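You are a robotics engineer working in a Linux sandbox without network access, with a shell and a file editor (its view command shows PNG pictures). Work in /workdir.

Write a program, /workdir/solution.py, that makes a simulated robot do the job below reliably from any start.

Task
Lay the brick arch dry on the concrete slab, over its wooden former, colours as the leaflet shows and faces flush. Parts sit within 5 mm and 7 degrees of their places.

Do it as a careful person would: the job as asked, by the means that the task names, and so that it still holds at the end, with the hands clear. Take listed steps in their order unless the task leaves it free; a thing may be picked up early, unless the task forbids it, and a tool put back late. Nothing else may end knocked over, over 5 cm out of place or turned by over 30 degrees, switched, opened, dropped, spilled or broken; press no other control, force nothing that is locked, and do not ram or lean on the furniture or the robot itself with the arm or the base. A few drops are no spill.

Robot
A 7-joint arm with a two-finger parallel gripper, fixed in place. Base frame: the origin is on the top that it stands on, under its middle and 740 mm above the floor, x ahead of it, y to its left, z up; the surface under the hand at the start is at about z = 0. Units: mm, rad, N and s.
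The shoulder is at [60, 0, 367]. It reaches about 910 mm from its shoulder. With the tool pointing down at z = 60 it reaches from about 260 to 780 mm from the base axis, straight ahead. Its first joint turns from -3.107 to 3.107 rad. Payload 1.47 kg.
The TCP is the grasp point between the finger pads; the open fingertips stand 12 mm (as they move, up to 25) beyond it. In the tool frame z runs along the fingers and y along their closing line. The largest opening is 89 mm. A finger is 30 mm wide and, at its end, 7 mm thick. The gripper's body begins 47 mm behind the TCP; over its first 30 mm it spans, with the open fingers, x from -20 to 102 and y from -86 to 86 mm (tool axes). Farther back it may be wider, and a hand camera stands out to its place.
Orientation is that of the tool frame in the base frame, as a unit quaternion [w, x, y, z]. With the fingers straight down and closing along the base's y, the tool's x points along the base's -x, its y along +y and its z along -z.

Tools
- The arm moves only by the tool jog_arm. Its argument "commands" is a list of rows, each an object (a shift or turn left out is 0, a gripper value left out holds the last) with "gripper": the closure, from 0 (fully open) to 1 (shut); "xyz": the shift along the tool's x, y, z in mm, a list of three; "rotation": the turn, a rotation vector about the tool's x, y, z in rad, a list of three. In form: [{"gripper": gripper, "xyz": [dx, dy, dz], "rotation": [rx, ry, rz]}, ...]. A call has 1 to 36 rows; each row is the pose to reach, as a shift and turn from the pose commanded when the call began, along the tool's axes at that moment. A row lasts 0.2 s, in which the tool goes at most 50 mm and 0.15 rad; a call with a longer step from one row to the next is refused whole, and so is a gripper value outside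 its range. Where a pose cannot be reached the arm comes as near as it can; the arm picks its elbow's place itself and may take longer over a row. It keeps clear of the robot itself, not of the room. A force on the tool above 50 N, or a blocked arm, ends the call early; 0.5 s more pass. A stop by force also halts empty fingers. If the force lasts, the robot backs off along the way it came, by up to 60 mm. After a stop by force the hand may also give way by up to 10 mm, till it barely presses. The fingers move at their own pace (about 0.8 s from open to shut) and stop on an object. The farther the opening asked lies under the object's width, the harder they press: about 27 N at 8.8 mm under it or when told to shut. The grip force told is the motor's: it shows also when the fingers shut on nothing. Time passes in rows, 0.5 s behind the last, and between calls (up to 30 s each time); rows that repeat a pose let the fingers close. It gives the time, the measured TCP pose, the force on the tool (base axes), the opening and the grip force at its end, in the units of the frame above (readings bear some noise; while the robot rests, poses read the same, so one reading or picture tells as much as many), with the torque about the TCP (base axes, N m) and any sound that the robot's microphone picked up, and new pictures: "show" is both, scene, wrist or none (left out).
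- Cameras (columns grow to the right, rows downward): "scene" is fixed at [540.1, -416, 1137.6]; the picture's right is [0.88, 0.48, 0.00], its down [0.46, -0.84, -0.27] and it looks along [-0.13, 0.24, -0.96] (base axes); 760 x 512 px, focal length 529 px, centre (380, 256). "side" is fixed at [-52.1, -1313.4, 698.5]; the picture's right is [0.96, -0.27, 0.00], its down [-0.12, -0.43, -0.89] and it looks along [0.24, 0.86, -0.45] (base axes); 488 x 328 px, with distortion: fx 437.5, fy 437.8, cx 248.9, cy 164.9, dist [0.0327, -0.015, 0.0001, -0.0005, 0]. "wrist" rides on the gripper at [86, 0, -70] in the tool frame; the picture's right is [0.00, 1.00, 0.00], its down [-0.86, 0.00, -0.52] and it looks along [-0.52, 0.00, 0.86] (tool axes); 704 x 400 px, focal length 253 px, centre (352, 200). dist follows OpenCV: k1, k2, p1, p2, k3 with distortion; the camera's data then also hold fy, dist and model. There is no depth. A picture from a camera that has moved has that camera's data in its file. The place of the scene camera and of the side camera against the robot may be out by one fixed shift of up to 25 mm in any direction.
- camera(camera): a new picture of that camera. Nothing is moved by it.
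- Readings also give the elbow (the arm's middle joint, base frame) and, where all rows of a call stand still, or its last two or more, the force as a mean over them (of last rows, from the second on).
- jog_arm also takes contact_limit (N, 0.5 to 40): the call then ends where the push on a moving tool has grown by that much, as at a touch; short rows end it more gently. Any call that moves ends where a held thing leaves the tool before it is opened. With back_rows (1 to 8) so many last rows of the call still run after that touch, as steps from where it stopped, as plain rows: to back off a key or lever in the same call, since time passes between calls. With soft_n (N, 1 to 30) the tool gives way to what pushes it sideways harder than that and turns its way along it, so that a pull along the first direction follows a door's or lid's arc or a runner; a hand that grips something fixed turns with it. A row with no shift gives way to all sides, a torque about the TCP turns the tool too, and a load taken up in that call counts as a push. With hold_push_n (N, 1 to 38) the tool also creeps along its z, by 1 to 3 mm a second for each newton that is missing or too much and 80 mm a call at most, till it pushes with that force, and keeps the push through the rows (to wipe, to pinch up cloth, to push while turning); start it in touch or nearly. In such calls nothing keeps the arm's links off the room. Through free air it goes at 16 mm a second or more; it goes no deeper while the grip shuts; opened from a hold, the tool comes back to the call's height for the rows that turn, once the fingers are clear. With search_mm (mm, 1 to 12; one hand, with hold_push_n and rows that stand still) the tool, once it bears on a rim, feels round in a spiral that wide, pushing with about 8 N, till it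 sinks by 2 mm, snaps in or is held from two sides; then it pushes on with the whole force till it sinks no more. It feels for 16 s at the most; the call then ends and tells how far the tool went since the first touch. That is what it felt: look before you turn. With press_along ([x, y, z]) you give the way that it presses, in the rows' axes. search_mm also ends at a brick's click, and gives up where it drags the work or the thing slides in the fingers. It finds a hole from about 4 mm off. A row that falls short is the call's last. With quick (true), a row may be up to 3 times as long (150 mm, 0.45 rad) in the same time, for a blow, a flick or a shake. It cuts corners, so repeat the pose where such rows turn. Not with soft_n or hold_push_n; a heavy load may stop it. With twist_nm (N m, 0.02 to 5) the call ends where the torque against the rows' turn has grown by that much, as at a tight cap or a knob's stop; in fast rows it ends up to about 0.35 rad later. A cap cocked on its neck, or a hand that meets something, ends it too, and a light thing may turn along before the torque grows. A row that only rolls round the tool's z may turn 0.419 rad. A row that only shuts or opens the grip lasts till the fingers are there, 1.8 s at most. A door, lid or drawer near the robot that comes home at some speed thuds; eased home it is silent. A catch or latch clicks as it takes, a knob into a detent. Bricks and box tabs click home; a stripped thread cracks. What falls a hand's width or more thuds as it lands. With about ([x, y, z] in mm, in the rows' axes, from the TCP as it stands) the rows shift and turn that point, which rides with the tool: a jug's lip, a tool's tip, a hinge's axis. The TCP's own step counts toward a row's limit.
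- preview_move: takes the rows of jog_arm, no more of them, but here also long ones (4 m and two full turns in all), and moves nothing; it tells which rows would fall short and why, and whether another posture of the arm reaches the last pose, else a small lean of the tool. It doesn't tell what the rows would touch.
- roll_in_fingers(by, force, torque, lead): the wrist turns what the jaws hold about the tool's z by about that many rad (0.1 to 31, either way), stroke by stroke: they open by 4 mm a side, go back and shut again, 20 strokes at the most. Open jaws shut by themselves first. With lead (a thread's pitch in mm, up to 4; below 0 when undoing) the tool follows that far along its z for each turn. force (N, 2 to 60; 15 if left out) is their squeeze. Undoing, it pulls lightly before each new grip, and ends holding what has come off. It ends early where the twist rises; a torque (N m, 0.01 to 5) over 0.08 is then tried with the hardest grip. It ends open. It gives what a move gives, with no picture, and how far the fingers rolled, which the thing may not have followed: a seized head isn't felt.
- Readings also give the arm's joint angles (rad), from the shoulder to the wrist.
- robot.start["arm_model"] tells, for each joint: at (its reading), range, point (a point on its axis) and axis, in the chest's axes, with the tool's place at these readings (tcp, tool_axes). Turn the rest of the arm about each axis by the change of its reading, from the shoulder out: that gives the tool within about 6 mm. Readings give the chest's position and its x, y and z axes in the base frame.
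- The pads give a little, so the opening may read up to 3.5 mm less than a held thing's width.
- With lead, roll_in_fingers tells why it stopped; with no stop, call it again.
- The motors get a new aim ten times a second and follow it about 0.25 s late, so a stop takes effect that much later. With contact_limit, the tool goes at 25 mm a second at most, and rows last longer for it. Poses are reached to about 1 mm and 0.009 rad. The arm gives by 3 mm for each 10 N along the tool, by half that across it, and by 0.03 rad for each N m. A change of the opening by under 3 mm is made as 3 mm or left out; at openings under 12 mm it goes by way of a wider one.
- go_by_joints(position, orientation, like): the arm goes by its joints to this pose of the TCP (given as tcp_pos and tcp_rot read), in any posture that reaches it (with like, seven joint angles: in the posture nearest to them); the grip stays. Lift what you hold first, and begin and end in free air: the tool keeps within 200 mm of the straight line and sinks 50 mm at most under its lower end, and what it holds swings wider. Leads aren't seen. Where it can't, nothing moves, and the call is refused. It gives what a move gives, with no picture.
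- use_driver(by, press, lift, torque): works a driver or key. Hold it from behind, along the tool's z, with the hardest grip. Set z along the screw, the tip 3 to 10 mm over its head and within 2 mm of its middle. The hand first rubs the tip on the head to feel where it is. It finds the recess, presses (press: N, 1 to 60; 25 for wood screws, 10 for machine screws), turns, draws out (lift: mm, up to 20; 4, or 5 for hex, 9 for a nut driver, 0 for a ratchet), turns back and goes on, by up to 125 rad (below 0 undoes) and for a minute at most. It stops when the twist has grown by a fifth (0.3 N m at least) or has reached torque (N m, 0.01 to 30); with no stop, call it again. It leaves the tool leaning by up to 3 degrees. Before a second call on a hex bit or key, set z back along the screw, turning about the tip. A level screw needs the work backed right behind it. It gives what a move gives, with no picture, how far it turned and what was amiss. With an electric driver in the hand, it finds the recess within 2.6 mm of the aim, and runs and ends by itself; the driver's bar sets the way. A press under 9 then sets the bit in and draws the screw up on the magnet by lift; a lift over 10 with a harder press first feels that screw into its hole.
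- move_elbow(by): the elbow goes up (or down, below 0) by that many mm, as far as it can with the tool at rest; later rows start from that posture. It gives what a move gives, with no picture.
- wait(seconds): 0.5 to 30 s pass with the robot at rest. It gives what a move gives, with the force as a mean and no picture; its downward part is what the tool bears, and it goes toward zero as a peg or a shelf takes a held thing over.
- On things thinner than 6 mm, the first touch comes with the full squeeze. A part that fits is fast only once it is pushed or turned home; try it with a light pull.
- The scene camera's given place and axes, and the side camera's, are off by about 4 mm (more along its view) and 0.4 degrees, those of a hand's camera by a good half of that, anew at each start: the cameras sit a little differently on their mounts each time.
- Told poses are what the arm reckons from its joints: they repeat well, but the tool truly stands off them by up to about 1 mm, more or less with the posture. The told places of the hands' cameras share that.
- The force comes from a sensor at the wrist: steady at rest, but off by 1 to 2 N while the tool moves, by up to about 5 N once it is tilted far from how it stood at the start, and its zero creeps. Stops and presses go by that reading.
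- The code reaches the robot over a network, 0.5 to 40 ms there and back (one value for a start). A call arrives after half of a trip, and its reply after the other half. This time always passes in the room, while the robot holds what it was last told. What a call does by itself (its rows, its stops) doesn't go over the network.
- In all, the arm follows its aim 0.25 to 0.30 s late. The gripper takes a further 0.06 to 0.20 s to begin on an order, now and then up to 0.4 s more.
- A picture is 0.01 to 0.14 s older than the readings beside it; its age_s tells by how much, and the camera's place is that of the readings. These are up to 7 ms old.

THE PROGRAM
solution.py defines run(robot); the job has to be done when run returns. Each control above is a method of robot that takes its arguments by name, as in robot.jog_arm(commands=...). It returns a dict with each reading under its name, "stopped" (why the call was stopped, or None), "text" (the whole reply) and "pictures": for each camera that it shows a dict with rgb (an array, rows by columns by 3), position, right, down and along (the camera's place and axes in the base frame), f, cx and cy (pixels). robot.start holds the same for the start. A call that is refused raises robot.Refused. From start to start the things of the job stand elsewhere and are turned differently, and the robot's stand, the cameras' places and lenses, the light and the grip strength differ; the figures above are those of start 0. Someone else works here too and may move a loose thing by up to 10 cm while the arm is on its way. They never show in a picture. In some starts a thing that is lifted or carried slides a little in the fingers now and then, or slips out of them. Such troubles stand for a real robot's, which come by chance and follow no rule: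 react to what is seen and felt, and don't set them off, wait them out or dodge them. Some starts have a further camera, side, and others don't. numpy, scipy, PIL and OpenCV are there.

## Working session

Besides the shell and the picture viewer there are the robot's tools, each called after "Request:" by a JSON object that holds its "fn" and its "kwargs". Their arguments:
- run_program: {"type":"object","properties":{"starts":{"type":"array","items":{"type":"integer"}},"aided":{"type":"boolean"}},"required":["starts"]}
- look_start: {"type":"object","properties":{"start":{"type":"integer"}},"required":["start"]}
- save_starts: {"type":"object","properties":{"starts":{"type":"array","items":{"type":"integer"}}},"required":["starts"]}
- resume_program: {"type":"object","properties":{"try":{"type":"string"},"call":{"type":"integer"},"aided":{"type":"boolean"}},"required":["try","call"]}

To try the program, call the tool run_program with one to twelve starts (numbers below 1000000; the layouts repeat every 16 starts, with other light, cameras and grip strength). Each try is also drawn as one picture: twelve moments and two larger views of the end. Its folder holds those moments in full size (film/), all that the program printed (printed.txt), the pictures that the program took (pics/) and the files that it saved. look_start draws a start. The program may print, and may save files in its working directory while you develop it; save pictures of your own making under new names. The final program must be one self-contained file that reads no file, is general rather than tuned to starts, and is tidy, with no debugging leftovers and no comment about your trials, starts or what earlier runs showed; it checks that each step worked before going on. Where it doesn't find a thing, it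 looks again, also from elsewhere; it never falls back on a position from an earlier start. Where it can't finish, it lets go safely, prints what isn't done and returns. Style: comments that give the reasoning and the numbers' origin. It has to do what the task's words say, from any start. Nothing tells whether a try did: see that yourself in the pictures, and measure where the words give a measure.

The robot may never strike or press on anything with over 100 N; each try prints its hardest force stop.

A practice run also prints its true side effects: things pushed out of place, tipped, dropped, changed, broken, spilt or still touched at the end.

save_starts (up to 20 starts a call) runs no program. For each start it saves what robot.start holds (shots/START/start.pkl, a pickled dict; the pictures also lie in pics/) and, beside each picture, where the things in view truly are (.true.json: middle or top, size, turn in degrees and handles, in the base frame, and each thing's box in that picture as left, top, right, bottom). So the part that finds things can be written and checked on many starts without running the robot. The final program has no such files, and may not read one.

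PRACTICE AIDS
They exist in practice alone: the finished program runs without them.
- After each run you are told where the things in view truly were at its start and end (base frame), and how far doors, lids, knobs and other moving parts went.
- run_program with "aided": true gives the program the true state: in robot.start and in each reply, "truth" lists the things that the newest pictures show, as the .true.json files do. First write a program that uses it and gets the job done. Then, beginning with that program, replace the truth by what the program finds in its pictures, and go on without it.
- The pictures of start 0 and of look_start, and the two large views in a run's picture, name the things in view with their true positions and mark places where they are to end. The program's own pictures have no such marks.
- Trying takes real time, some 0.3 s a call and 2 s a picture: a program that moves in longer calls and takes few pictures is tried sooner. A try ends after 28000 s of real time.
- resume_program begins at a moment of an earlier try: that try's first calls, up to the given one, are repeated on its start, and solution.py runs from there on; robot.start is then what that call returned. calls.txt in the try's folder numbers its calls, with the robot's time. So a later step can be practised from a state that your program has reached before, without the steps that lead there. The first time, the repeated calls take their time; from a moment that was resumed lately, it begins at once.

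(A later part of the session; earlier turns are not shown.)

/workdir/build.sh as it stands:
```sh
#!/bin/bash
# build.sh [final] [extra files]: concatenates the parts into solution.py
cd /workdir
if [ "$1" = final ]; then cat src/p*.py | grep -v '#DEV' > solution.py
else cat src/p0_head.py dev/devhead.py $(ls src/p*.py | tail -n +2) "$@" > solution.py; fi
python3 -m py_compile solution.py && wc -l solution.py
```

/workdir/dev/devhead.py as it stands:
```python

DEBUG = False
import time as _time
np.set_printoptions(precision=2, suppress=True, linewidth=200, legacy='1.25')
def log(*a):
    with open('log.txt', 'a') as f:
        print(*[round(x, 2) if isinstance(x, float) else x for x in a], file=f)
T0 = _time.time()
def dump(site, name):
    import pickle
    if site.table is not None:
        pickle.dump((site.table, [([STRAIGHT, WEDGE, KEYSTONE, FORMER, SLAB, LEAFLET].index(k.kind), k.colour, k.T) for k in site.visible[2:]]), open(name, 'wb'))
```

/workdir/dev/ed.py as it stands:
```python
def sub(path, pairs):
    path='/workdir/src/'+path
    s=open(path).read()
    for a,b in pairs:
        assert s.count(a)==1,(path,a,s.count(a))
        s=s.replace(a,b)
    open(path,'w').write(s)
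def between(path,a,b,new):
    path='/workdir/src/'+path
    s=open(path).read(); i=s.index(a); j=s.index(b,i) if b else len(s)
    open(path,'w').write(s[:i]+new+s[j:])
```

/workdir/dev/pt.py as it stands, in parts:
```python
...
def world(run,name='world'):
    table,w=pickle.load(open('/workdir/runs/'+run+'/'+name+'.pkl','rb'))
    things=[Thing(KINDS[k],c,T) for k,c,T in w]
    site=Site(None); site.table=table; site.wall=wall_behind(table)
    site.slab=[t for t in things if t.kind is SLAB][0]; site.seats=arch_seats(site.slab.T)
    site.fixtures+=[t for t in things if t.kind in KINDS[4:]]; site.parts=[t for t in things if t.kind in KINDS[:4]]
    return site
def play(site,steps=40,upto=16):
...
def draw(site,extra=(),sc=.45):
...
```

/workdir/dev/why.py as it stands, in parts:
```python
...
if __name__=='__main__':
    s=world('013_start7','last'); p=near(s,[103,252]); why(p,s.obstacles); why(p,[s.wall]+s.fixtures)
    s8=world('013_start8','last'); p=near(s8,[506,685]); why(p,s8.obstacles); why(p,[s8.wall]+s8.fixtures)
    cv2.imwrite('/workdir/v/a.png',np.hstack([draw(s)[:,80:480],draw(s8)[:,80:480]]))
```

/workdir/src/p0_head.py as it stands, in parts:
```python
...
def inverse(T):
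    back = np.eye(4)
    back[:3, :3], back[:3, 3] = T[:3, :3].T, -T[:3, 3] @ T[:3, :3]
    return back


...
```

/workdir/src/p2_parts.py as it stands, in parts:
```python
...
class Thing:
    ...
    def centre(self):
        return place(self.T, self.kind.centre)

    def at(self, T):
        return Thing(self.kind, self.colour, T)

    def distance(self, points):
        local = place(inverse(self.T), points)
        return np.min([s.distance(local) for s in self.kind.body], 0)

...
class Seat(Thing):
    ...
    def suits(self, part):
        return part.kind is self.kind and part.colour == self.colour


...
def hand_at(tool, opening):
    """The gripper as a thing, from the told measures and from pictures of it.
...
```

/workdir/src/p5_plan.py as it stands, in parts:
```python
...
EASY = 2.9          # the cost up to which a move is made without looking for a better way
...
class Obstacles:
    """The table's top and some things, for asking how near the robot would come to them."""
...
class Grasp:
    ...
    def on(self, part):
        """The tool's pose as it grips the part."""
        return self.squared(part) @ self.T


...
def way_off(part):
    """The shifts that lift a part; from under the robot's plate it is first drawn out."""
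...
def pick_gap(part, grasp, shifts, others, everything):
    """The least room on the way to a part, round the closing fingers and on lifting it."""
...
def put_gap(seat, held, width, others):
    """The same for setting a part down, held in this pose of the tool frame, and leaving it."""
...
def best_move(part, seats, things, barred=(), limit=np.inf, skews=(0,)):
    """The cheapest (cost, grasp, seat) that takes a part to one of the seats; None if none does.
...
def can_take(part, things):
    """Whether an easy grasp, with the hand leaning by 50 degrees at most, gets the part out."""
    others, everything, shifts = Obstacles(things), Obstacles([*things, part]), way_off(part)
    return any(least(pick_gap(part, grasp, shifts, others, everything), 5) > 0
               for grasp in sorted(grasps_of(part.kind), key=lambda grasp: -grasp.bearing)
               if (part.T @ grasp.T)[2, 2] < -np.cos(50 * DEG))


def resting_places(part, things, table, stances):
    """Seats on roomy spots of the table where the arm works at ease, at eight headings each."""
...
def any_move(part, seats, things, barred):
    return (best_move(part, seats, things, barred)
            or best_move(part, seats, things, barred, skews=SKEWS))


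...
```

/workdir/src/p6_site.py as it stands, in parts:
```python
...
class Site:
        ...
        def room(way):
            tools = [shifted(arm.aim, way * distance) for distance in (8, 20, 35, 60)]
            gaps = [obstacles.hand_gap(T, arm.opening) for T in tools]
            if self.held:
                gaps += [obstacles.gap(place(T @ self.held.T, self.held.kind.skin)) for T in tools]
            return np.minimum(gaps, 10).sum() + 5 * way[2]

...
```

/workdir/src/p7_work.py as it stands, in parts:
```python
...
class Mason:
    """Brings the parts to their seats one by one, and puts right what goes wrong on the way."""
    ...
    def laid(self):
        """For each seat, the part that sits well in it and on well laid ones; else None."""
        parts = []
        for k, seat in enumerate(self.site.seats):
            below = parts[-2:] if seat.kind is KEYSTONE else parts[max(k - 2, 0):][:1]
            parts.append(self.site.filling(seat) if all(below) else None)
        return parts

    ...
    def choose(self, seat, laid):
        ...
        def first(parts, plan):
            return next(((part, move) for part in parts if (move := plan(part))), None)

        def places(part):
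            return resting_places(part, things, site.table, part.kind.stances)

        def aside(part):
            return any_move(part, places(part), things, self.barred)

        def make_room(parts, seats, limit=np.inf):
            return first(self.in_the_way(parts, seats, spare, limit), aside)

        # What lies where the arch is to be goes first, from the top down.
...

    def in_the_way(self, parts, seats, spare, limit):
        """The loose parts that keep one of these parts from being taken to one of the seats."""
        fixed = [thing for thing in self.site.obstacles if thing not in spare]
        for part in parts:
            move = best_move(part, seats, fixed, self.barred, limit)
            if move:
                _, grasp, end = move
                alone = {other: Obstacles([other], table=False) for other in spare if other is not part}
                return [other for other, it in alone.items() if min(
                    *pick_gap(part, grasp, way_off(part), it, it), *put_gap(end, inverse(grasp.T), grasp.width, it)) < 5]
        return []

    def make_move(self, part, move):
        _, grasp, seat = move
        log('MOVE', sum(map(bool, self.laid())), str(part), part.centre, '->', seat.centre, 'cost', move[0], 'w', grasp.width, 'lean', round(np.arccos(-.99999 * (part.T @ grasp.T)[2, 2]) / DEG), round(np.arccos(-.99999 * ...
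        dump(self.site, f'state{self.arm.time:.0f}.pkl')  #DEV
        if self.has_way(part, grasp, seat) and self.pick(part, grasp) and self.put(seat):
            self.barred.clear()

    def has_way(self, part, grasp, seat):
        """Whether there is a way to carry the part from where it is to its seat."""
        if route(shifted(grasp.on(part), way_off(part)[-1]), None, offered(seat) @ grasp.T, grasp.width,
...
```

```bash
cd /workdir; cat src/p3_vision.py
```

```text
# ---------------------------------------------------------------------------------------------
# Seeing
# ---------------------------------------------------------------------------------------------

def hues(rgb):
    """Log ratios red / green and green / blue, which shade hardly changes, and the green."""
    smooth = cv2.GaussianBlur(rgb.astype(np.float32), (0, 0), 0.8)
    red, green, blue = np.moveaxis(np.log(smooth + 6), 2, 0)
    return red - green, green - blue, smooth[..., 1]


def table_hue(rgb):
    """The hues of the blue-green table, which serve as a white balance; None if little shows."""
    warm, yellow, green = hues(rgb)
    table = (warm < -0.08) & (yellow < 0.3) & (green > 30)
    return (np.median(warm[table]), np.median(yellow[table])) if table.mean() > 0.08 else None


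class View:
    """One picture, with each pixel sorted by its colour."""

    def __init__(self, picture, balance, correction=np.eye(4), opening=None):
        self.rgb = picture["rgb"].astype(np.float32)
        self.told = frame(picture["position"], picture["right"], picture["down"], picture["along"])
        self.camera = self.told @ correction
        self.tool = self.told @ inverse(MOUNT)
        self.focal, self.middle = picture["f"], np.array([picture["cx"], picture["cy"]]) - 0.5
        self.size = np.array(self.rgb.shape[1::-1])
        # Against the table, red lies at (0.95, 0.25), beige and wood at (0.53, 0.28), and stone,
        # concrete and metal at (0.45, 0). The borders are drawn about halfway between.
        warm, yellow, _ = hues(picture["rgb"])
        warm, yellow = warm - balance[0], yellow - balance[1]
        self.colours = np.select([(warm < 0.23) & (yellow < 0.2), warm > 0.74, yellow > 0.125],
                                 [TABLE, RED, BEIGE], GREY).astype(np.uint8)
        self.hand = []
        if opening is not None:
            self.size[1] -= 22      # the gripper's body may show along the lower edge
            self.colours[self.size[1]:] = UNSEEN
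            self.hand = [Thing(Kind("fingers", hand_at(self.tool, opening).kind.solids[:4]), GREY,
                               hand_at(self.tool, opening).T)]

    @property
    def eye(self):
        return self.camera[:3, 3]

    def project(self, points):
        """Pixel positions and depths."""
        local = (points - self.eye) @ self.camera[:3, :3]
        depth = local[..., 2]
        return local[..., :2] * (self.focal / np.maximum(depth, 5))[..., None] + self.middle, depth

    def shows(self, points, margin=0):
        pixels, depth = self.project(points)
        return ((pixels >= margin) & (pixels <= self.size - 1 - margin)).all(-1) & (depth > 25)

    def sample(self, image, points):
        """The image's values where the points appear; 0 outside the picture."""
        u, v = np.clip(np.rint(self.project(points)[0]), 0, self.size - 1).astype(int).T
        return image[v, u] * self.shows(points)

    def cover(self, corners, mask=None):
        """Add the patch that a convex set of corners covers to a mask."""
        mask = np.zeros(self.colours.shape, np.uint8) if mask is None else mask
        depth = self.project(corners)[1] - 15
        if (depth < 0).any() and (depth > 0).any():     # cut off what lies behind the lens
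            a, b = corners[depth > 0, None], corners[depth < 0]
            share = depth[depth > 0, None] / (depth[depth > 0, None] - depth[depth < 0])
            corners = np.vstack([a[:, 0], (a + (b - a) * share[..., None]).reshape(-1, 3)])
        if (depth > 0).any():
            hull = cv2.convexHull(np.rint(self.project(corners)[0] * 8).astype(np.int32))
            cv2.fillConvexPoly(mask, hull, 1, shift=3)
        return mask

    def outline(self, things, grow=0):
        """The pixels that these things cover, grown (or shrunk) by so many pixels."""
        mask = np.zeros(self.colours.shape, np.uint8)
        for thing in things:
            for solid in thing.kind.body:
                self.cover(place(thing.T, solid.corners), mask)
        change = cv2.dilate if grow > 0 else cv2.erode
        return change(mask, np.ones((2 * abs(grow) + 1,) * 2, np.uint8)) > 0

    def evidence(self, colours, known, table=None):
        """+1 for pixels of these colours, -1 for others, 0 for those that tell nothing."""
        weight = np.where(np.isin(self.colours, colours), 1.0, -1.0).astype(np.float32)
        weight[(self.colours == UNSEEN) | self.outline(self.hand, 7)] = 0
        weight[self.outline([t for t in known if t.colour in colours or t.kind is LEAFLET], 3)] = 0
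        # A known thing of another colour may hide what is sought, or be hidden by it.
        weight[self.outline([t for t in known if t.kind is not SLAB], 2) & (weight < 0)] = 0
        if table is not None:       # the ground beyond the table has the bricks' colours
            weight[self.cover(table) == 0] = 0
        return weight

    def in_line_with(self, thing, others):
        """Those of the others that are near enough to the line of sight to hide some of it."""
        sight = thing.centre - self.eye
        others = [other for other in others if other.T is not thing.T]
        centres = np.reshape([other.centre for other in others], (-1, 3)) - self.eye
        share = np.clip(centres @ sight / (sight @ sight), 0, 1)
        miss = np.linalg.norm(centres - share[:, None] * sight, axis=1) - share * thing.kind.radius
        return [other for other, by in zip(others, miss) if by < other.kind.extent]

    def edges(self, thing, others, reach):
        """Look for a thing's visible edges within about reach pixels of where they should be.

        For points along them: the point, the pixels it moves across the edge for each mm,
        the pixels by which the edge was found off, the contrast there, and whether the point
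        is on the thing's outline.
        """
        eye = place(inverse(thing.T), self.eye)
        ends, outer = [*thing.kind.lines], [False] * len(thing.kind.lines)
        for solid in thing.kind.solids:
            a, b, f, g = solid.edges.T
            sight = unit(eye - (solid.corners[a] + solid.corners[b]) / 2)
            facing = np.sort([(sight * solid.normals[k]).sum(1) for k in (f, g)], 0)
            # A blunt edge does not show, and one beside a face that is seen nearly edge-on
            # could be mistaken for its neighbour.
            rim = (facing[0] <= 0) & (facing[1] > 0)
            plain = rim | (facing[0] > 0.12) & ((solid.normals[f] * solid.normals[g]).sum(1) < 0.7)
            ends += zip(solid.corners[a[plain]], solid.corners[b[plain]])
            outer += list(rim[plain])
        points, tangents, which = [np.zeros((0, 3))], [], []
        for k, (a, b) in enumerate(place(thing.T, ends)):
            length = np.linalg.norm(np.subtract(*self.project(np.array([a, b]))[0]))
            shares = np.linspace(0, 1, int(min(length, 900) / 3) + 1)[1:-1, None]
            points.append(a + (b - a) * shares)
            tangents += [unit(b - a)] * len(shares)
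            which += [k] * len(shares)
        points = np.vstack(points)
        seen = self.shows(points, 5) & ~thing.hides(self.eye, points, -0.2)
        local = place(inverse(thing.T), points)
        seen &= sum(solid.distance(local) < 0.1 for solid in thing.kind.body) < 2
        for other in [*self.hand, *self.in_line_with(thing, others)]:
            if seen.any():
                seen[seen] = ~other.hides(self.eye, points[seen], 2 if other in self.hand else -1)
        if not seen.any():
            return np.zeros((0, 3)), np.zeros((0, 3)), np.zeros(0), np.zeros(0), np.zeros(0, bool)
        points, tangents, which = points[seen], np.array(tangents)[seen], np.array(which)[seen]
        drawn = which < len(thing.kind.lines)

        pixels, depth = self.project(points)
        along = unit(self.project(points + tangents)[0] - pixels)
        across = along[:, ::-1] * [1, -1]
        steps = np.arange(-np.ceil(3 * reach) - 2, np.ceil(3 * reach) + 2.1, 0.5)
        profile = 0
        for aside in (-1.2, 0, 1.2):
            at = ((pixels + aside * along)[:, None] + across[:, None] * steps[:, None])
            profile += cv2.remap(self.rgb, at.astype(np.float32), None, cv2.INTER_CUBIC,
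                                 borderMode=cv2.BORDER_REPLICATE) / 3
        before, here, after, steps = profile[:, :-4], profile[:, 2:-2], profile[:, 4:], steps[2:-2]
        contrast = np.where(drawn[:, None], (before + after - 2 * here).sum(2).clip(0),
                            np.linalg.norm(after - before, axis=2))
        left, mid, right = contrast[:, :-2], contrast[:, 1:-1], contrast[:, 2:]
        peaks = np.sqrt(mid) * ((mid > left) & (mid >= right))
        best = (peaks * np.exp(-0.5 * (steps[1:-1] / reach) ** 2)).argmax(1)
        left, mid, right = (c[np.arange(len(best)), best] for c in (left, mid, right))
        vertex = 0.5 * (left - right) / np.minimum(left + right - 2 * mid, -1e-6)
        offset = steps[1:-1][best] + 0.5 * np.clip(vertex, -1, 1)
        slope = np.c_[self.focal * across, -((pixels - self.middle) * across).sum(1)]
        slope = slope / depth[:, None] @ self.camera[:3, :3].T
        return points, slope, offset, mid, np.array(outer)[which]


def motion_rows(points, slope, axes):
    """How the edge points move across their edges with a shift and turn in the frame axes."""
    lever = np.cross(points - axes[:3, 3], slope)
    return np.c_[slope @ axes[:3, :3], lever @ axes[:3, :3]]


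def solve(rows, offsets, contrast, reach, spread, so_far):
    """Least squares for a step, with stray and faint edges weighed down.

    spread is how far each unknown may be expected to go in all, so_far how far it has gone.
    """
    step = np.zeros(len(spread))
    trust = np.clip((contrast - 5) / 25, 0, 1)
    for width in (reach, reach / 2, reach / 3, reach / 3):
        weight = trust / (1 + ((offsets - rows @ step) / max(width, 0.4)) ** 2)
        step = np.linalg.solve((rows.T * weight) @ rows + np.diag(spread ** -2.0),
                               (rows.T * weight) @ offsets - so_far * spread ** -2.0)
    return step


# How far a pose may be off (mm along, then rad about three axes): flat on the table, or anyhow.
ON_TABLE = np.array([20, 20, 0.2, 0.001, 0.001, 0.5])
ANYHOW = np.array([20, 20, 20, 0.3, 0.3, 0.3])
# Seen again: a part anywhere, a part on the table, a part that has not moved, and the slab.
NEARBY = np.array([4, 4, 4, 0.06, 0.06, 0.06])
NEAR_FLAT = np.array([20, 20, 0.3, 0.003, 0.003, 0.5])
UNMOVED = np.array([0.4, 0.4, 0.4, 0.005, 0.005, 0.005])
DRIFT = np.array([0.7, 0.7, 0.4, 0.0007, 0.0007, 0.002])
# In the tool's axes: a part between the pads can only slide along them and turn on them.
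IN_FINGERS = np.array([10, 1, 10, 0.01, 0.3, 0.01])
UNTURNED = np.array([10, 1, 10, 0.01, 0.002, 0.01])


def fit_edges(thing, views, others, spread, axes=None, reaches=(3, 2, 1.5, 1, 1)):
    """The thing, moved till its edges lie on those in the pictures."""
    axes = pose(thing.centre) if axes is None else axes
    start, so_far = inverse(axes) @ thing.T, np.zeros(6)
    for reach in reaches:
        points, slope, offsets, contrast, _ = map(
            np.concatenate, zip(*(view.edges(thing, others, reach) for view in views)))
        rows = motion_rows(points, slope, shifted(axes, axes[:3, :3] @ so_far[:3]))
        so_far = so_far + solve(rows, offsets, contrast, reach, spread, so_far)
        thing = thing.at(axes @ pose(so_far[:3], so_far[3:]) @ start)
    return thing


def edge_match(thing, views, others):
    """The share of a thing's visible edges that the pictures show within 1.3 pixels.

    An inner edge between two faces that are lit alike does not show, so it counts little.
    """
    _, _, offsets, contrast, outer = map(
        np.concatenate, zip(*(view.edges(thing, others, 2) for view in views)))
    found = (abs(offsets) < 1.3) & (contrast > 8)
    return found.sum() / (np.where(found | outer, 1, 0.4).sum() + 5)


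def colour_shares(thing, views, others):
    """How much of each colour the pictures show where the thing should be in plain sight.

    A few points prove nothing, so the shares add up to 1 only where there are many.
    """
    counts = np.zeros(UNSEEN + 1)
    skin = place(thing.T, thing.kind.skin)
    for view in views:
        if view.shows(skin).any():
            plain = view.outline([thing], -3) & ~view.outline(view.hand, 7)
            points = skin[view.sample(plain, skin) & ~thing.hides(view.eye, skin, -0.2)]
            for other in view.in_line_with(thing, others):
                points = points[~other.hides(view.eye, points, 3)]
            counts += np.bincount(view.sample(view.colours, points), minlength=UNSEEN + 1)
    return counts[:UNSEEN] / (counts[:UNSEEN].sum() + 2)


def merit(thing, views, others):
    """How well the pictures bear a pose out: its edge match, less its share of wrong colours."""
    share = colour_shares(thing, views, others)
    return edge_match(thing, views, others) - (share.sum() - share[thing.colour])


# The slab is sought before the camera's mount is known, the leaflet only as an obstacle.
LEAST_MATCH = {SLAB: 0.55, LEAFLET: 0.1, FORMER: 0.55}


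class Evidence:
    """How much of the right colour, less how much of a wrong one, a pose's outline holds.

    Sums along the picture's rows turn the sum over an outline into one along its rim.
    """

    def __init__(self, views, colours, known, table=None):
        self.views = views
        self.weights = [view.evidence(colours, known, table) for view in views]
        self.sums = [np.pad(np.cumsum(w, 1), ((1, 1), (1, 0))) for w in self.weights]

    def about(self, thing, most=7):
        """The same evidence, from only those views that show most of the thing."""
        points = place(thing.T, thing.kind.skin[::5])
        worth = [abs(view.sample(weight, points)).mean() / np.linalg.norm(thing.centre - view.eye)
                 for view, weight in zip(self.views, self.weights)]
        best = [k for k in np.argsort(worth)[-most:] if worth[k] > 0.15 * max(worth)]
        few = copy.copy(self)
        few.views, few.weights, few.sums = ([items[k] for k in best]
                                            for items in (self.views, self.weights, self.sums))
        return few

    def votes(self, points):
        return sum(view.sample(w, points) for view, w in zip(self.views, self.weights))

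    def score(self, kind, poses, samples=4):
        """In square mm, summed over the views, for each of many poses."""
        turns, origins = poses[:, :3, :3], poses[:, :3, 3]
        centres = turns @ kind.centre + origins
        shares = ((np.arange(samples) + 0.5) / samples)[:, None]
        total = np.zeros(len(poses))
        for view, sums in zip(self.views, self.sums):
            inside = np.flatnonzero(view.shows(centres, -1.2 * kind.radius))
            if not len(inside):
                continue
            R, t = turns[inside], origins[inside, None]
            scale = (view.project(centres[inside])[1] / view.focal) ** 2
            for solid in kind.solids:
                a, b, f, g = solid.edges.T
                corners = (R.reshape(-1, 3) @ solid.corners.T).reshape(len(R), 3, -1)
                pixels = view.project(corners.transpose(0, 2, 1) + t)[0].astype(np.float32)
                front = (((view.eye - t) @ R)[:, 0] @ solid.normals.T > solid.offsets).astype(int)
                which, edge = np.nonzero(front[:, f] - front[:, g])
                start, end = pixels[which, a[edge]], pixels[which, b[edge]]
                at = np.rint(start[:, None] + (end - start)[:, None] * shares + [0.5, 1])
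                u, v = np.clip(at, 0, np.array(sums.shape[::-1]) - 1).astype(int).T
                rim = (sums[v, u].mean(0) * (end - start)[:, 1]
                       * (front[which, f[edge]] - front[which, g[edge]]))
                total[inside] += np.bincount(which, rim, len(inside)) * scale
        return total

    def climb(self, thing, steps, axes=None, rounds=7):
        """The pose nearby with the best score; steps are the first strides for six freedoms."""
        axes = pose(thing.centre) if axes is None else axes
        moves = np.array(list(itertools.product(*[(0, -s, s) if s else (0,) for s in steps])))
        samples = int(thing.kind.radius / 12) + 5
        for _ in range(rounds):
            nudges = np.tile(np.eye(4), (len(moves), 1, 1))
            nudges[:, :3, :3] = Rotation.from_rotvec(moves[:, 3:]).as_matrix()
            nudges[:, :3, 3] = moves[:, :3]
            poses = axes @ nudges @ inverse(axes) @ thing.T
            best = self.score(thing.kind, poses, samples).argmax()
            thing, axes = thing.at(poses[best]), axes @ nudges[best]
            moves = moves * (0.5 if best == 0 else 0.85)
        return thing

    def agreement(self, thing):
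        """The share of the telling pixels within its outline that have its colour."""
        bare = Thing(Kind("", thing.kind.solids), thing.colour, thing.T)
        inside = np.concatenate([weight[view.outline([bare], -2)]
                                 for view, weight in zip(self.views, self.weights)])
        return (inside > 0).sum() / (np.count_nonzero(inside) + 10)


def search(views, known, table, kinds, colour, floor, colours=None, most=1):
    """Find things of these kinds and this colour that are not among the known ones.

    Every stance is tried at every heading wherever the pictures have the colour to spare. At
    the best place each stance is fitted by its edges, and the best match is taken if it is good.
    floor(points) gives the height of what a thing would rest on.
    """
    colours = colours or [colour]
    evidence = Evidence(views, colours, known, table)
    size = kinds[0].radius
    pitch = 8 if size < 80 else 15
    grid = table_grid(table, pitch, 5)
    grid[:, 2] = floor(grid)
    trials = []
    for kind in kinds:
        for stance in kind.stances + kind.leanings:
            twofold = any(np.allclose((stance @ S)[2], stance[2]) for S in kind.symmetries[1:])
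            headings = np.array([pose(turn=Z * a * DEG)
                                 for a in range(0, 180 if twofold else 360, 15 if size < 80 else 10)])
            spots = grid
            for aside in (0 * X, 9 * X, -9 * X, 9 * Y, -9 * Y):
                spots = spots[evidence.votes(spots + place(stance, kind.centre) + aside) > 0]
            if len(spots):
                poses = np.tile(headings @ stance, (len(spots), 1, 1))
                poses[:, :3, 3] += np.repeat(spots, len(headings), 0)
                centres = np.repeat(spots[:, :2], len(headings), 0)
                trials.append((kind, poses, centres, evidence.score(kind, poses, int(size / 25) + 2)))

    found = []
    for _ in range(2 * most + 4):
        tops = [scores.max() for *_, scores in trials]
        if len(found) == most or max(tops, default=0) < 0.4 * size ** 2:
            break
        _, _, centres, scores = trials[np.argmax(tops)]
        spot = centres[scores.argmax()]
        guesses = []
        for kind, poses, centres, scores in trials:
            near = (np.linalg.norm(centres - spot, axis=1) < 0.7 * size) & (scores > 0.6 * max(tops))
            poses, scores = poses[near], scores[near]
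            while scores.any():     # the best pose for each heading that is truly another
                best = poses[scores.argmax()]
                guesses.append((scores.max(), Thing(kind, colour, best)))
                for S in kind.symmetries:
                    scores[(poses[:, :3, :3] * (best @ S)[:3, :3]).sum((1, 2)) > 2.2] = 0
        guesses = [guess for _, guess in sorted(guesses, key=lambda pair: -pair[0])[:12]]
        thing = best_guess(guesses, evidence, known + found, ON_TABLE)
        if thing is not None:
            found.append(thing)
            evidence = Evidence(views, colours, known + found, table)
        for kind, poses, centres, scores in trials:
            gap = np.linalg.norm(centres - (spot if thing is None else thing.centre[:2]), axis=1)
            scores[gap < 0.8 * size] = 0
            again = (gap < 3 * size) & (scores > 0)
            if thing is not None and again.any():
                scores[again] = evidence.score(kind, poses[again])
    return found


def search_anyhow(views, known, table, kinds, colour, near):
    """Find one thing that leans or lies on something else, within 300 mm of a point.

    Its place is where most pictures have its colour to spare; there all turns are tried.
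    """
    evidence = Evidence(views, [colour], known, table)
    size = kinds[0].radius
    grid = table_grid(table, 12, 0)
    grid = grid[np.linalg.norm((grid - near)[:, :2], axis=1) < 300]
    grid = (grid + np.arange(15, 320, 12)[:, None, None] * Z).reshape(-1, 3)
    grid = grid[evidence.votes(grid) > 1]
    grid = grid[np.min([thing.distance(grid) for thing in known], 0) > 8]
    votes = sum(evidence.votes(grid + 9 * aside) for aside in (X, -X, Y, -Y, Z, -Z))
    turns = Rotation.random(1200, random_state=0).as_matrix()
    for _ in range(3):
        if votes.max(initial=0) < 10:
            break
        spot = grid[votes.argmax()]
        close = np.linalg.norm(grid - spot, axis=1) < size
        spot = grid[close & (votes > 0.75 * votes.max())].mean(0)
        votes[close] = 0
        guesses = []
        for kind in kinds:
            poses = np.tile(np.eye(4), (len(turns), 1, 1))
            poses[:, :3, :3], poses[:, :3, 3] = turns, spot - turns @ kind.centre
            guesses += [Thing(kind, colour, poses[k])
                        for k in np.argsort(-evidence.score(kind, poses))[:10]]
        thing = best_guess(guesses, evidence, known, ANYHOW)
        if thing:
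            return [thing]
    return []


def best_guess(guesses, evidence, known, spread):
    """The guess that fits best, once moved within the spread; None if even that fits badly."""
    size = guesses[0].kind.radius
    evidence = evidence.about(guesses[0])
    views = evidence.views
    steps = np.array([4, 4, 4, 5 / size, 5 / size, 5 / size]) * (spread >= ANYHOW)
    guesses = [evidence.climb(guess, steps) for guess in guesses]
    scores = np.array([evidence.score(guess.kind, guess.T[None], 12)[0] for guess in guesses])
    best = (0, 0, None)
    for k in np.argsort(-scores)[:6]:
        if views and scores[k] > 0.8 * scores.max():
            leans = 0.01 < abs(guesses[k].T[2, 1]) < 0.99       # then its tilt is only a guess
            fitted = fit_edges(guesses[k], views, known, ANYHOW if leans else spread)
            match = edge_match(fitted, views, known)
            worth = match * evidence.score(fitted.kind, fitted.T[None], 12)[0]
            if worth > best[0] and not overlaps(fitted, known):
                best = (worth, match, fitted)
    _, match, thing = best
    if DEBUG: log('guess', thing and (thing.kind.name, thing.colour, thing.centre.round(), thing.T[2, :3].round(2), evidence.agreement(thing).round(2)), round(match, 2), spread is ANYHOW)  #DEV
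    if match < LEAST_MATCH.get(guesses[0].kind, 0.68) or evidence.agreement(thing) < 0.85:
        return None
    return thing


def overlaps(thing, others):
    """Whether a thing would reach well into the table or into one of the others."""
    points = place(thing.T, np.vstack([thing.kind.skin, thing.kind.centre]))
    return points[:, 2].min() < -5 or any(other.distance(points).min() < -7 for other in others
                                          if other.kind is not LEAFLET)


def table_outline(views):
    """The corners of the rectangle round the robot's foot and all that shows of the table's top."""
    axis = np.arange(-1200, 1200, 6.0)
    grid = np.array(np.meshgrid(axis, axis, [0.0])).reshape(3, -1).T
    seen = sum(view.sample((view.colours == TABLE) & ~view.outline(view.hand, 7), grid)
               for view in views) + (np.linalg.norm(grid, axis=1) < 125)
    solid = cv2.morphologyEx((seen > 0).reshape(len(axis), -1).astype(np.uint8), cv2.MORPH_OPEN,
                             np.ones((7, 7), np.uint8))
    _, labels, stats, _ = cv2.connectedComponentsWithStats(solid)
    areas = np.r_[0, stats[1:, cv2.CC_STAT_AREA]]
    top = grid[(areas > 0.02 * areas.max())[labels].ravel()]
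    return np.c_[cv2.boxPoints(cv2.minAreaRect(top[:, :2].astype(np.float32))), np.zeros(4)]


def inside_table(table, points):
    """How far the points lie within the table's edges."""
    sides = unit(np.roll(table, -1, 0) - table)
    reach = (np.asarray(points) - table.mean(0)) @ sides.T
    return (((table - table.mean(0)) @ sides.T).max(0) - reach).min(-1)


def table_grid(table, pitch, margin):
    x, y = (np.arange(table[:, k].min(), table[:, k].max(), pitch) for k in (0, 1))
    grid = np.array(np.meshgrid(x, y, [0.0])).reshape(3, -1).T
    return grid[inside_table(table, grid) > margin]


def wall_behind(table):
    """Posts stand along the long edge by the robot's foot: all beyond it counts as a wall."""
    sides = np.roll(table, -1, 0) - table
    outward = unit(np.roll(sides, 1, 0))
    distance = (outward * table).sum(1)
    rear = min(np.argsort(np.linalg.norm(sides, axis=1))[2:], key=distance.__getitem__)
    axes = frame(outward[rear] * distance[rear], outward[rear], np.cross(Z, outward[rear]), Z)
    return Thing(Kind("wall", [box(-15, 900, -1500, 1500, 0, 1500)]), GREY, axes)


def calibrate(views, things, others, correction):
    """Fit the camera's place on the hand together with things that rest on the table.

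    The mount is told to be off by some 2.5 mm and 0.004 rad, and the arm by up to 1 mm, which
    gives each view a little freedom of its own. Returns the correction; the things are moved.
    """
    spread = np.r_[[2.5] * 3, [0.004] * 3, np.tile([0.4] * 3 + [0.001] * 3, len(views)),
                   np.tile([20, 20, 0.7, 0.002, 0.002, 0.5], len(things))]
    so_far = np.r_[correction[:3, 3], turn_of(correction), np.zeros(len(spread) - 6)]
    axes = [pose(thing.centre) for thing in things]
    starts = [inverse(A) @ thing.T for A, thing in zip(axes, things)]
    for reach in (4, 3, 2, 1.5, 1, 1, None):
        mount, *shifts = [pose(v[:3], v[3:]) for v in so_far.reshape(-1, 6)]
        for view, own in zip(views, shifts):
            view.camera = view.told @ mount @ (own if reach else np.eye(4))
        for thing, A, start, shift in zip(things, axes, starts, shifts[len(views):]):
            thing.T = A @ shift @ start
        if reach is None:
            return mount
        found = []
        for (i, view), (k, thing) in itertools.product(enumerate(views), enumerate(things)):
            points, slope, offsets, contrast, _ = view.edges(thing, [*things, *others], reach)
            rows = np.zeros((len(points), len(spread) // 6, 6))
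            rows[:, 0] = rows[:, 1 + i] = -motion_rows(points, slope, view.camera)
            rows[:, 1 + len(views) + k] = motion_rows(points, slope, axes[k])
            found.append((rows.reshape(len(points), len(spread)), offsets, contrast))
        so_far = so_far + solve(*map(np.concatenate, zip(*found)), reach, spread, so_far)
```

```bash
cd /workdir/dev; cat > w7.py <<'E'
from pt import *
site=world('013_start7'); print(play(site,steps=9))
m=Mason(None,site); laid=m.laid(); seat=site.seats[laid.index(None)]; print(seat)
spare=[p for p in site.parts if p not in laid]
for p in spare: print(str(p),p.centre.round(), (best_move(p,[seat],site.obstacles) or [None])[0] if seat.suits(p) else '')
print([str(p) for p in m.in_the_way([p for p in spare if seat.suits(p)],[seat],spare,EASY)])
finished = [site.wall, *site.fixtures, *site.seats]
print([str(part) for part in spare if site.slab.distance(part.centre) < 160 and not can_take(part, finished)])
cv2.imwrite('/workdir/v/a.png',draw(site))
E
python w7.py
```

```text
['0 ASIDE[206 212  15]:0.9', '0 ASIDE[104 252  15]:1.7 SKEW-8 w68 0/0', '0:0.3', '1:1.1', '2:1.1', '3:0.9', '4 ASIDE[397 712  47]:2.1 SKEW-8 w57 20/20', '4:1.1', '5:0.9', 'TROUBLE endless']
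red straight brick
red wedge brick [405. 489.  36.] 
red wedge brick [496. 497.  36.] 
red wedge brick [ 416. -203.   21.] 
red wedge brick [333. 581.  21.] 
red straight brick [231. 588.  15.] None
beige wedge brick [437. 390.  21.] 
beige wedge brick [356. 411.  36.] 
beige wedge brick [384. -77.  36.] 
beige wedge brick [258. -64.  21.] 
grey keystone [206. 513.  47.] 
['grey keystone']
[]
```

```bash
cd /workdir/dev; cat > e11.py <<'E'
from ed import *
sub('p7_work',[
('''        def places(part):
            return resting_places(part, things, site.table, part.kind.stances)

        def aside(part):
            return any_move(part, places(part), things, self.barred)

        def make_room(parts, seats, limit=np.inf):
            return first(self.in_the_way(parts, seats, spare, limit), aside)
''','''        def places(part, shunned=()):
            return resting_places(part, [*things, *shunned], site.table, part.kind.stances)

        def aside(part, shunned=()):
            here = part.at(part.T)      # a new place has to be clear of the old one
            return any_move(part, places(part, [here, *shunned]), things, self.barred)

        def make_room(parts, seats, limit=np.inf):
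            blockers, hands = self.in_the_way(parts, seats, spare, limit)
            return first(blockers, lambda part: aside(part, hands))
'''),
])
between('p7_work','    def in_the_way(','    def make_move(','''    def in_the_way(self, parts, seats, spare, limit):
        """The loose parts that keep one of these parts from being taken to one of the seats.

        With them come the shapes of the hand that need the room.
        """
        fixed = [thing for thing in self.site.obstacles if thing not in spare]
        for part in parts:
            move = best_move(part, seats, fixed, self.barred, limit)
            if move:
                _, grasp, end = move

                def hinders(other):
                    it = Obstacles([other], table=False)
                    return min(*pick_gap(part, grasp, way_off(part), it, it),
                               *put_gap(end, inverse(grasp.T), grasp.width, it)) < 5

                return ([other for other in spare if other is not part and hinders(other)],
                        [hand_at(T, grasp.opening) for T in (grasp.on(part), end.T @ grasp.T)])
        return [], []

''')
E
cat ed.py; python e11.py; cd ..; ./build.sh; cd dev; (python pt.py '012*' > ../v/pt1.txt &  python pt.py '013*' > ../v/pt2.txt; wait); cat ../v/pt1.txt ../v/pt2.txt
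```

```text
def sub(path, pairs):
    path='/workdir/src/'+path
    s=open(path).read()
    for a,b in pairs:
        assert s.count(a)==1,(path,a,s.count(a))
        s=s.replace(a,b)
    open(path,'w').write(s)
def between(path,a,b,new):
    path='/workdir/src/'+path
    s=open(path).read(); i=s.index(a); j=s.index(b,i) if b else len(s)
    open(path,'w').write(s[:i]+new+s[j:])
2106 solution.py
012_start0 0:0.3 | 1:1.3 | 2:1.1 | 3:0.8 | 4:0.9 | 5:0.8 | 6:0.9 | 7:0.7 | 8:1.2 | 9:0.5 | 10:0.6 | 11:0.6 | 12:0.6 | 13:0.3 | 14:0.4 | 15:0.2 18
012_start1 0:0.3 | 1:1.1 | 2:1.1 | 3:0.8 | 4:0.8 | 5:0.8 | 6:0.8 | 7:0.2 | 8:0.2 | 9:0.4 | 10:0.8 | 11:0.6 | 12:0.6 | 13:0.4 | 14:0.4 | 15:0.2 14
012_start2 0:0.4 | 1:1.1 | 2:1.1 | 3:0.8 | 4:0.8 | 5:0.9 | 6:1.2 | 7:0.3 | 8:1.3 | 9:0.4 | 10:1.0 | 11:0.6 | 12 ASIDE[ 218 -119   21]:1.6 w66 14/14 | 12:0.7 | 13:0.5 | 14:1.0 | 15:0.3 20
012_start3 0:0.3 | 1:1.1 | 2:1.1 | 3:0.8 | 4:0.8 | 5:1.0 | 6 ASIDE[508 -49  15]:1.7 w68 0/0 | 6:0.8 | 7:0.3 | 8:0.3 | 9:0.4 | 10:0.4 | 11:0.6 | 12:0.6 | 13:0.3 | 14:0.3 | 15 ASIDE[793  85  46]:0.6 | 15:0.3 26
012_start4 0 ASIDE[759  70  15]:0.9 | 0:2.4 w44 73/0 | 1:1.1 | 2:1.1 | 3:0.8 | 4:0.8 | 5:0.8 | 6:1.8 w50 10/10 | 7:0.4 | 8:0.6 | 9:0.6 | 10:0.8 | 11:0.6 | 12:0.6 | 13:0.3 | 14:0.4 | 15 ASIDE[698 468  47]:2.1 w57 20/20 | 15:0.3 24
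012_start5 0:0.3 | 1:1.1 | 2:1.1 | 3:0.8 | 4:0.9 | 5:0.8 | 6:0.8 | 7:0.4 | 8:1.4 w50 40/40 | 9:0.4 | 10:0.4 | 11:1.8 w50 30/10 | 12 ASIDE[803 171  36]:1.9 w53 20/20 | 12:0.6 | 13:0.4 | 14 ASIDE[763 319  36]:1.7 w53 20/20 | 14:0.5 | 15:0.2 24
013_start10 0:0.2 | 1:1.2 | 2:1.1 | 3:0.8 | 4:0.8 | 5:0.8 | 6:0.8 | 7:0.3 | 8:0.2 | 9:0.5 | 10:1.0 | 11:0.7 | 12:0.6 | 13:0.4 | 14 ASIDE[724 149  21]:1.5 w50 10/10 5s | 14:1.1 | 15:0.3 22
013_start11 0:0.3 | 1:1.1 | 2:1.2 | 3:0.8 | 4:0.9 | 5:0.8 | 6:0.8 | 7:0.3 | 8:0.2 | 9:0.5 | 10:0.4 | 11:0.5 | 12:0.5 | 13:0.4 | 14:0.5 | 15 ASIDE[152 269  47]:0.9 | 15:0.3 20
013_start12 0:0.2 | 1:1.1 | 2:1.1 | 3:0.9 | 4:0.9 | 5:0.9 | 6:1.0 | 7:0.3 | 8:1.4 w50 40/40 | 9:0.4 | 10:0.4 | 11:0.5 | 12 ASIDE[187 380  46]:0.1 | 12:0.6 | 13:0.5 | 14:0.5 | 15:0.3 13
013_start13 0 ASIDE[ 208 -117   21]:0.8 | 0:0.1 | 1:1.1 | 2:1.4 w50 20/20 | 3:0.8 | 4:0.8 | 5:1.5 w50 10/10 | 6 ASIDE[761 407  15]:3.1 SKEW8 w68 30/30 | 6:0.8 | 7:0.3 | 8:0.3 | 9:0.4 | 10:0.7 | 11:0.5 | 12:0.6 | 13:0.4 | 14:0.4 | 15:0.4 21
013_start14 0:0.2 | 1:1.1 | 2:1.1 | 3:0.9 | 4 ASIDE[400  96  15]:1.7 w68 0/0 | 4:0.9 | 5:1.1 | 6 ASIDE[163 250  15]:2.1 w68 0/0 5s | 6:0.9 | 7:0.2 | 8:0.8 | 9:0.5 | 10:0.4 | 11:0.5 | 12:0.6 | 13:0.3 | 14:0.4 | 15:0.4 25
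013_start15 0:0.3 | 1:1.1 | 2:1.1 | 3:0.9 | 4:1.4 w50 10/10 | 5:0.8 | 6:0.8 | 7:0.3 | 8:0.3 | 9:0.5 | 10:1.0 | 11:0.5 | 12:0.6 | 13:0.5 | 14 ASIDE[715 172  21]:1.2 | 14:1.1 | 15:0.3 18
013_start4 0 ASIDE[759  70  15]:0.9 | 0:2.4 w44 73/0 | 1:1.1 | 2:1.1 | 3:0.8 | 4:0.8 | 5:0.8 | 6:1.9 w50 10/10 | 7:0.4 | 8:0.6 | 9:0.6 | 10:0.8 | 11:0.6 | 12:0.6 | 13:0.3 | 14:0.4 | 15 ASIDE[698 468  47]:2.1 w57 20/20 | 15:0.3 25
013_start6 0:0.2 | 1:1.1 | 2:1.1 | 3:0.8 | 4:0.8 | 5:0.9 | 6:0.8 | 7:0.2 | 8:0.2 | 9:0.5 | 10:1.1 | 11:0.5 | 12:0.6 | 13:0.4 | 14:1.1 | 15:0.4 15
013_start7 0 ASIDE[206 212  15]:0.9 | 0 ASIDE[104 252  15]:1.7 SKEW-8 w68 0/0 | 0:0.3 | 1:1.1 | 2:1.1 | 3:0.9 | 4 ASIDE[397 712  47]:2.1 SKEW-8 w57 20/20 | 4:1.1 | 5:0.9 | 6 ASIDE[206 513  47]:0.0 | 6 ASIDE[206 513  47]:0.0 | 6 ASIDE[206 513  47]:0.0 | 6 ASIDE[206 513  47]:0.0 | 6 ASIDE[206 513  47]:0.0 | 6 ASIDE[206 513  47]:0.0 | 6 ASIDE[206 513  47]:0.0 | 6 ASIDE[206 513  47]:0.0 | 6 ASIDE[206 513  47]:0.0 | 6 ASIDE[206 513  47]:0.0 | 6 ASIDE[206 513  47]:0.0 | 6 ASIDE[206 513  47]:0.0 | 6 ASIDE[206 513  47]:0.0 | 6 ASIDE[206 513  47]:0.0 | 6 ASIDE[206 513  47]:0.0 | 6 ASIDE[206 513  47]:0.0 | 6 ASIDE[206 513  47]:0.0 | 6 ASIDE[206 513  47]:0.0 | 6 ASIDE[206 513  47]:0.0 | 6 ASIDE[206 513  47]:0.0 | 6 ASIDE[206 513  47]:0.0 | 6 ASIDE[206 513  47]:0.0 | 6 ASIDE[206 513  47]:0.0 | 6 ASIDE[206 513  47]:0.0 | 6 ASIDE[206 513  47]:0.0 | 6 ASIDE[206 513  47]:0.0 | 6 ASIDE[206 513  47]:0.0 | 6 ASIDE[206 513  47]:0.0 | 6 ASIDE[206 513  47]:0.0 | 6 ASIDE[206 513  47]:0.0 | 6 ASIDE[206 513  47]:0.0 | TROUBLE endless 54
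013_start8 0 ASIDE[206  29  21]:1.1 | 0:0.3 | 1:1.1 | 2:1.1 | 3:1.5 w50 20/20 | 4 ASIDE[506 684  15]:4.0 SKEW-8 w50 50/50 11s | 4:0.9 | 5:0.8 | 6:0.8 | 7:0.2 | 8:0.4 | 9:0.4 | 10:0.4 | 11:0.5 | 12:0.6 | 13:0.3 | 14 ASIDE[413 725  36]:2.2 w52 40/40 | 14:0.4 | 15:0.3 30
013_start9 0:0.3 | 1:1.1 | 2:1.1 | 3:0.8 | 4:0.8 | 5:0.8 | 6:0.8 | 7:0.2 | 8:0.2 | 9:0.4 | 10:0.4 | 11:0.6 | 12:0.7 | 13:0.3 | 14:0.5 | 15:0.3 12Traceback (most recent call last):
  File "/workdir/dev/e11.py", line 2, in <module>
    sub('p7_work',[
    ~~~^^^^^^^^^^^^
    ('''        def places(part):
    ^^^^^^^^^^^^^^^^^^^^^^^^^^^^^
    ...<17 lines>...
    '''),
    ^^^^^
    ])
    ^^
  File "/workdir/dev/ed.py", line 4, in sub
    s=open(path).read()
      ~~~~^^^^^^
FileNotFoundError: [Errno 2] No such file or directory: '/workdir/src/p7_work'
```

```bash
cd /workdir/dev; sed -i "s/'p7_work'/'p7_work.py'/" e11.py; python e11.py && cd .. && ./build.sh && cd dev && (python pt.py '013_start7' '013_start8' '013_start13' > ../v/pt1.txt &  python pt.py '013_start4' '013_start14' '013_start12' '012_start5' > ../v/pt2.txt; wait); cat ../v/pt1.txt ../v/pt2.txt; cat fz.py
```

```text
2116 solution.py
013_start7 0 ASIDE[206 212  15]:0.9 | 0 ASIDE[104 252  15]:1.7 SKEW-8 w68 0/0 | 0:0.3 | 1:1.1 | 2:1.1 | 3:0.9 | 4 ASIDE[397 712  47]:2.1 SKEW-8 w57 20/20 | 4:1.1 | 5:0.9 | 6 ASIDE[206 513  47]:0.5 | 6:1.0 | 7:0.5 | 8:1.3 | 9:0.4 | 10:0.4 | 11:0.5 | 12:0.6 | 13:0.3 | 14:0.4 | 15:0.4 28
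013_start8 0 ASIDE[206  29  21]:1.1 | 0:0.3 | 1:1.1 | 2:1.1 | 3:1.5 w50 20/20 | 4 ASIDE[506 684  15]:4.0 SKEW-8 w50 50/50 11s | 4:0.9 | 5:0.8 | 6:0.8 | 7:0.2 | 8:0.4 | 9:0.4 | 10:0.4 | 11:0.5 | 12:0.6 | 13:0.3 | 14 ASIDE[413 725  36]:2.2 w52 40/40 | 14:0.4 | 15:0.3 30
013_start13 0 ASIDE[ 208 -117   21]:0.8 | 0:0.1 | 1:1.1 | 2:1.4 w50 20/20 | 3:0.8 | 4:0.8 | 5:1.5 w50 10/10 | 6 ASIDE[761 407  15]:3.1 SKEW8 w68 30/30 | 6:0.8 | 7:0.3 | 8:0.3 | 9:0.4 | 10:0.7 | 11:0.5 | 12:0.6 | 13:0.4 | 14:0.4 | 15:0.4 19
013_start4 0 ASIDE[759  70  15]:0.9 6s | 0:2.4 w44 73/0 | 1:1.1 | 2:1.1 | 3:0.8 | 4:0.8 | 5:0.8 | 6:1.9 w50 10/10 | 7:0.4 | 8:0.6 | 9:0.6 | 10:0.8 | 11:0.6 | 12:0.6 | 13:0.3 | 14:0.4 | 15 ASIDE[698 468  47]:2.1 w57 20/20 | 15:0.3 25
013_start14 0:0.2 | 1:1.1 | 2:1.1 | 3:0.9 | 4 ASIDE[400  96  15]:1.7 w68 0/0 | 4:0.9 | 5:1.1 | 6 ASIDE[163 250  15]:2.1 w68 0/0 | 6:0.9 | 7:0.2 | 8:0.8 | 9:0.5 | 10:0.4 | 11:0.5 | 12:0.6 | 13:0.3 | 14:0.4 | 15:0.4 23
013_start12 0:0.2 | 1:1.1 | 2:1.1 | 3:0.9 | 4:0.9 | 5:0.9 | 6:1.0 | 7:0.3 | 8:1.4 w50 40/40 | 9:0.4 | 10:0.4 | 11:0.5 | 12 ASIDE[187 380  46]:0.4 | 12:0.6 | 13:0.5 | 14:0.5 | 15:0.3 13
012_start5 0:0.3 | 1:1.1 | 2:1.1 | 3:0.8 | 4:0.9 | 5:0.8 | 6:0.8 | 7:0.4 | 8:1.4 w50 40/40 | 9:0.4 | 10:0.4 | 11:1.8 w50 30/10 | 12 ASIDE[803 171  36]:1.9 w53 20/20 | 12:0.6 | 13:0.4 | 14 ASIDE[763 319  36]:1.7 w53 20/20 | 14:0.5 | 15:0.2 22
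# fz.py mode seed n: planner fuzz. mode move: a part shifted by <=100 mm; drop: any stance near its path
from pt import *
RUNS=['012_start%d'%k for k in range(6)]+['013_start%d'%k for k in range(6,16)]
def case(mode,seed):
    rng=np.random.default_rng(seed); s=world(RUNS[seed%16]); k=int(rng.integers(16)); free=list(s.parts)
    rng.shuffle(free)
    for seat in s.seats[:k]:
        p=min((p for p in free if seat.suits(p)),key=lambda p:np.linalg.norm(p.centre-seat.centre)+rng.uniform(0,200)); p.T=seat.T; free.remove(p)
    cand=[p for p in free if s.seats[k].suits(p)]; p=cand[0]
    for o in cand[1:]: s.parts.remove(o)
    o=Obstacles([t for t in s.obstacles if t is not p],table=False)
    for _ in range(500):
        if mode=='move':
            a=rng.uniform(0,7); xy=p.centre[:2]+rng.uniform(30,100)*np.array([np.cos(a),np.sin(a)]); T=pose([*xy,0],Z*rng.uniform(-.6,.6))@shifted(p.settled().T if p.kind is not FORMER or p.T[2,2]>.9 else pose([*p.centre[:2],0],Z*rng.uniform(0,7))@FORMER.stances[1],-p.centre*[1,1,0])
        else:
            xy=(p.centre+(s.seats[k].centre-p.centre)*rng.uniform(0,1))[:2]+rng.normal(0,50,2); st=p.kind.stances
            T=pose([*xy,0],Z*rng.uniform(0,7))@st[rng.integers(len(st))]
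        pts=place(T,p.kind.skin)
        if o.gap(pts)>3 and inside_table(s.table,pts).min()>5 and np.linalg.norm(xy)<870 and STAND.distance(place(T,p.kind.centre)*[1,1,0]+80*Z)>0: break
    p.T=T
    return s,k,p
if __name__=='__main__':
    mode=sys.argv[1]; bad=0; n=int(sys.argv[3])
    for seed in range(int(sys.argv[2]),int(sys.argv[2])+n):
        s,k,p=case(mode,seed); d=f'{p} {p.centre.round()} up{p.T[2,:3].round(1)}'; t0=time.time(); out=play(s,9,k+1)
        if 'TROUBLE' in out[-1] or time.time()-t0>60: bad+='TROUBLE' in out[-1]; print(seed,d,len(out),out[-1][:60],round(time.time()-t0),flush=True)
    print(mode,'bad',bad,'of',n)
```

```bash
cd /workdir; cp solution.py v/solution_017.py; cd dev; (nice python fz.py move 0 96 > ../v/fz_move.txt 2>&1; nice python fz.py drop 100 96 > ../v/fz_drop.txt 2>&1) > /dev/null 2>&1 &
sleep 1
```

```text
(no output)
```

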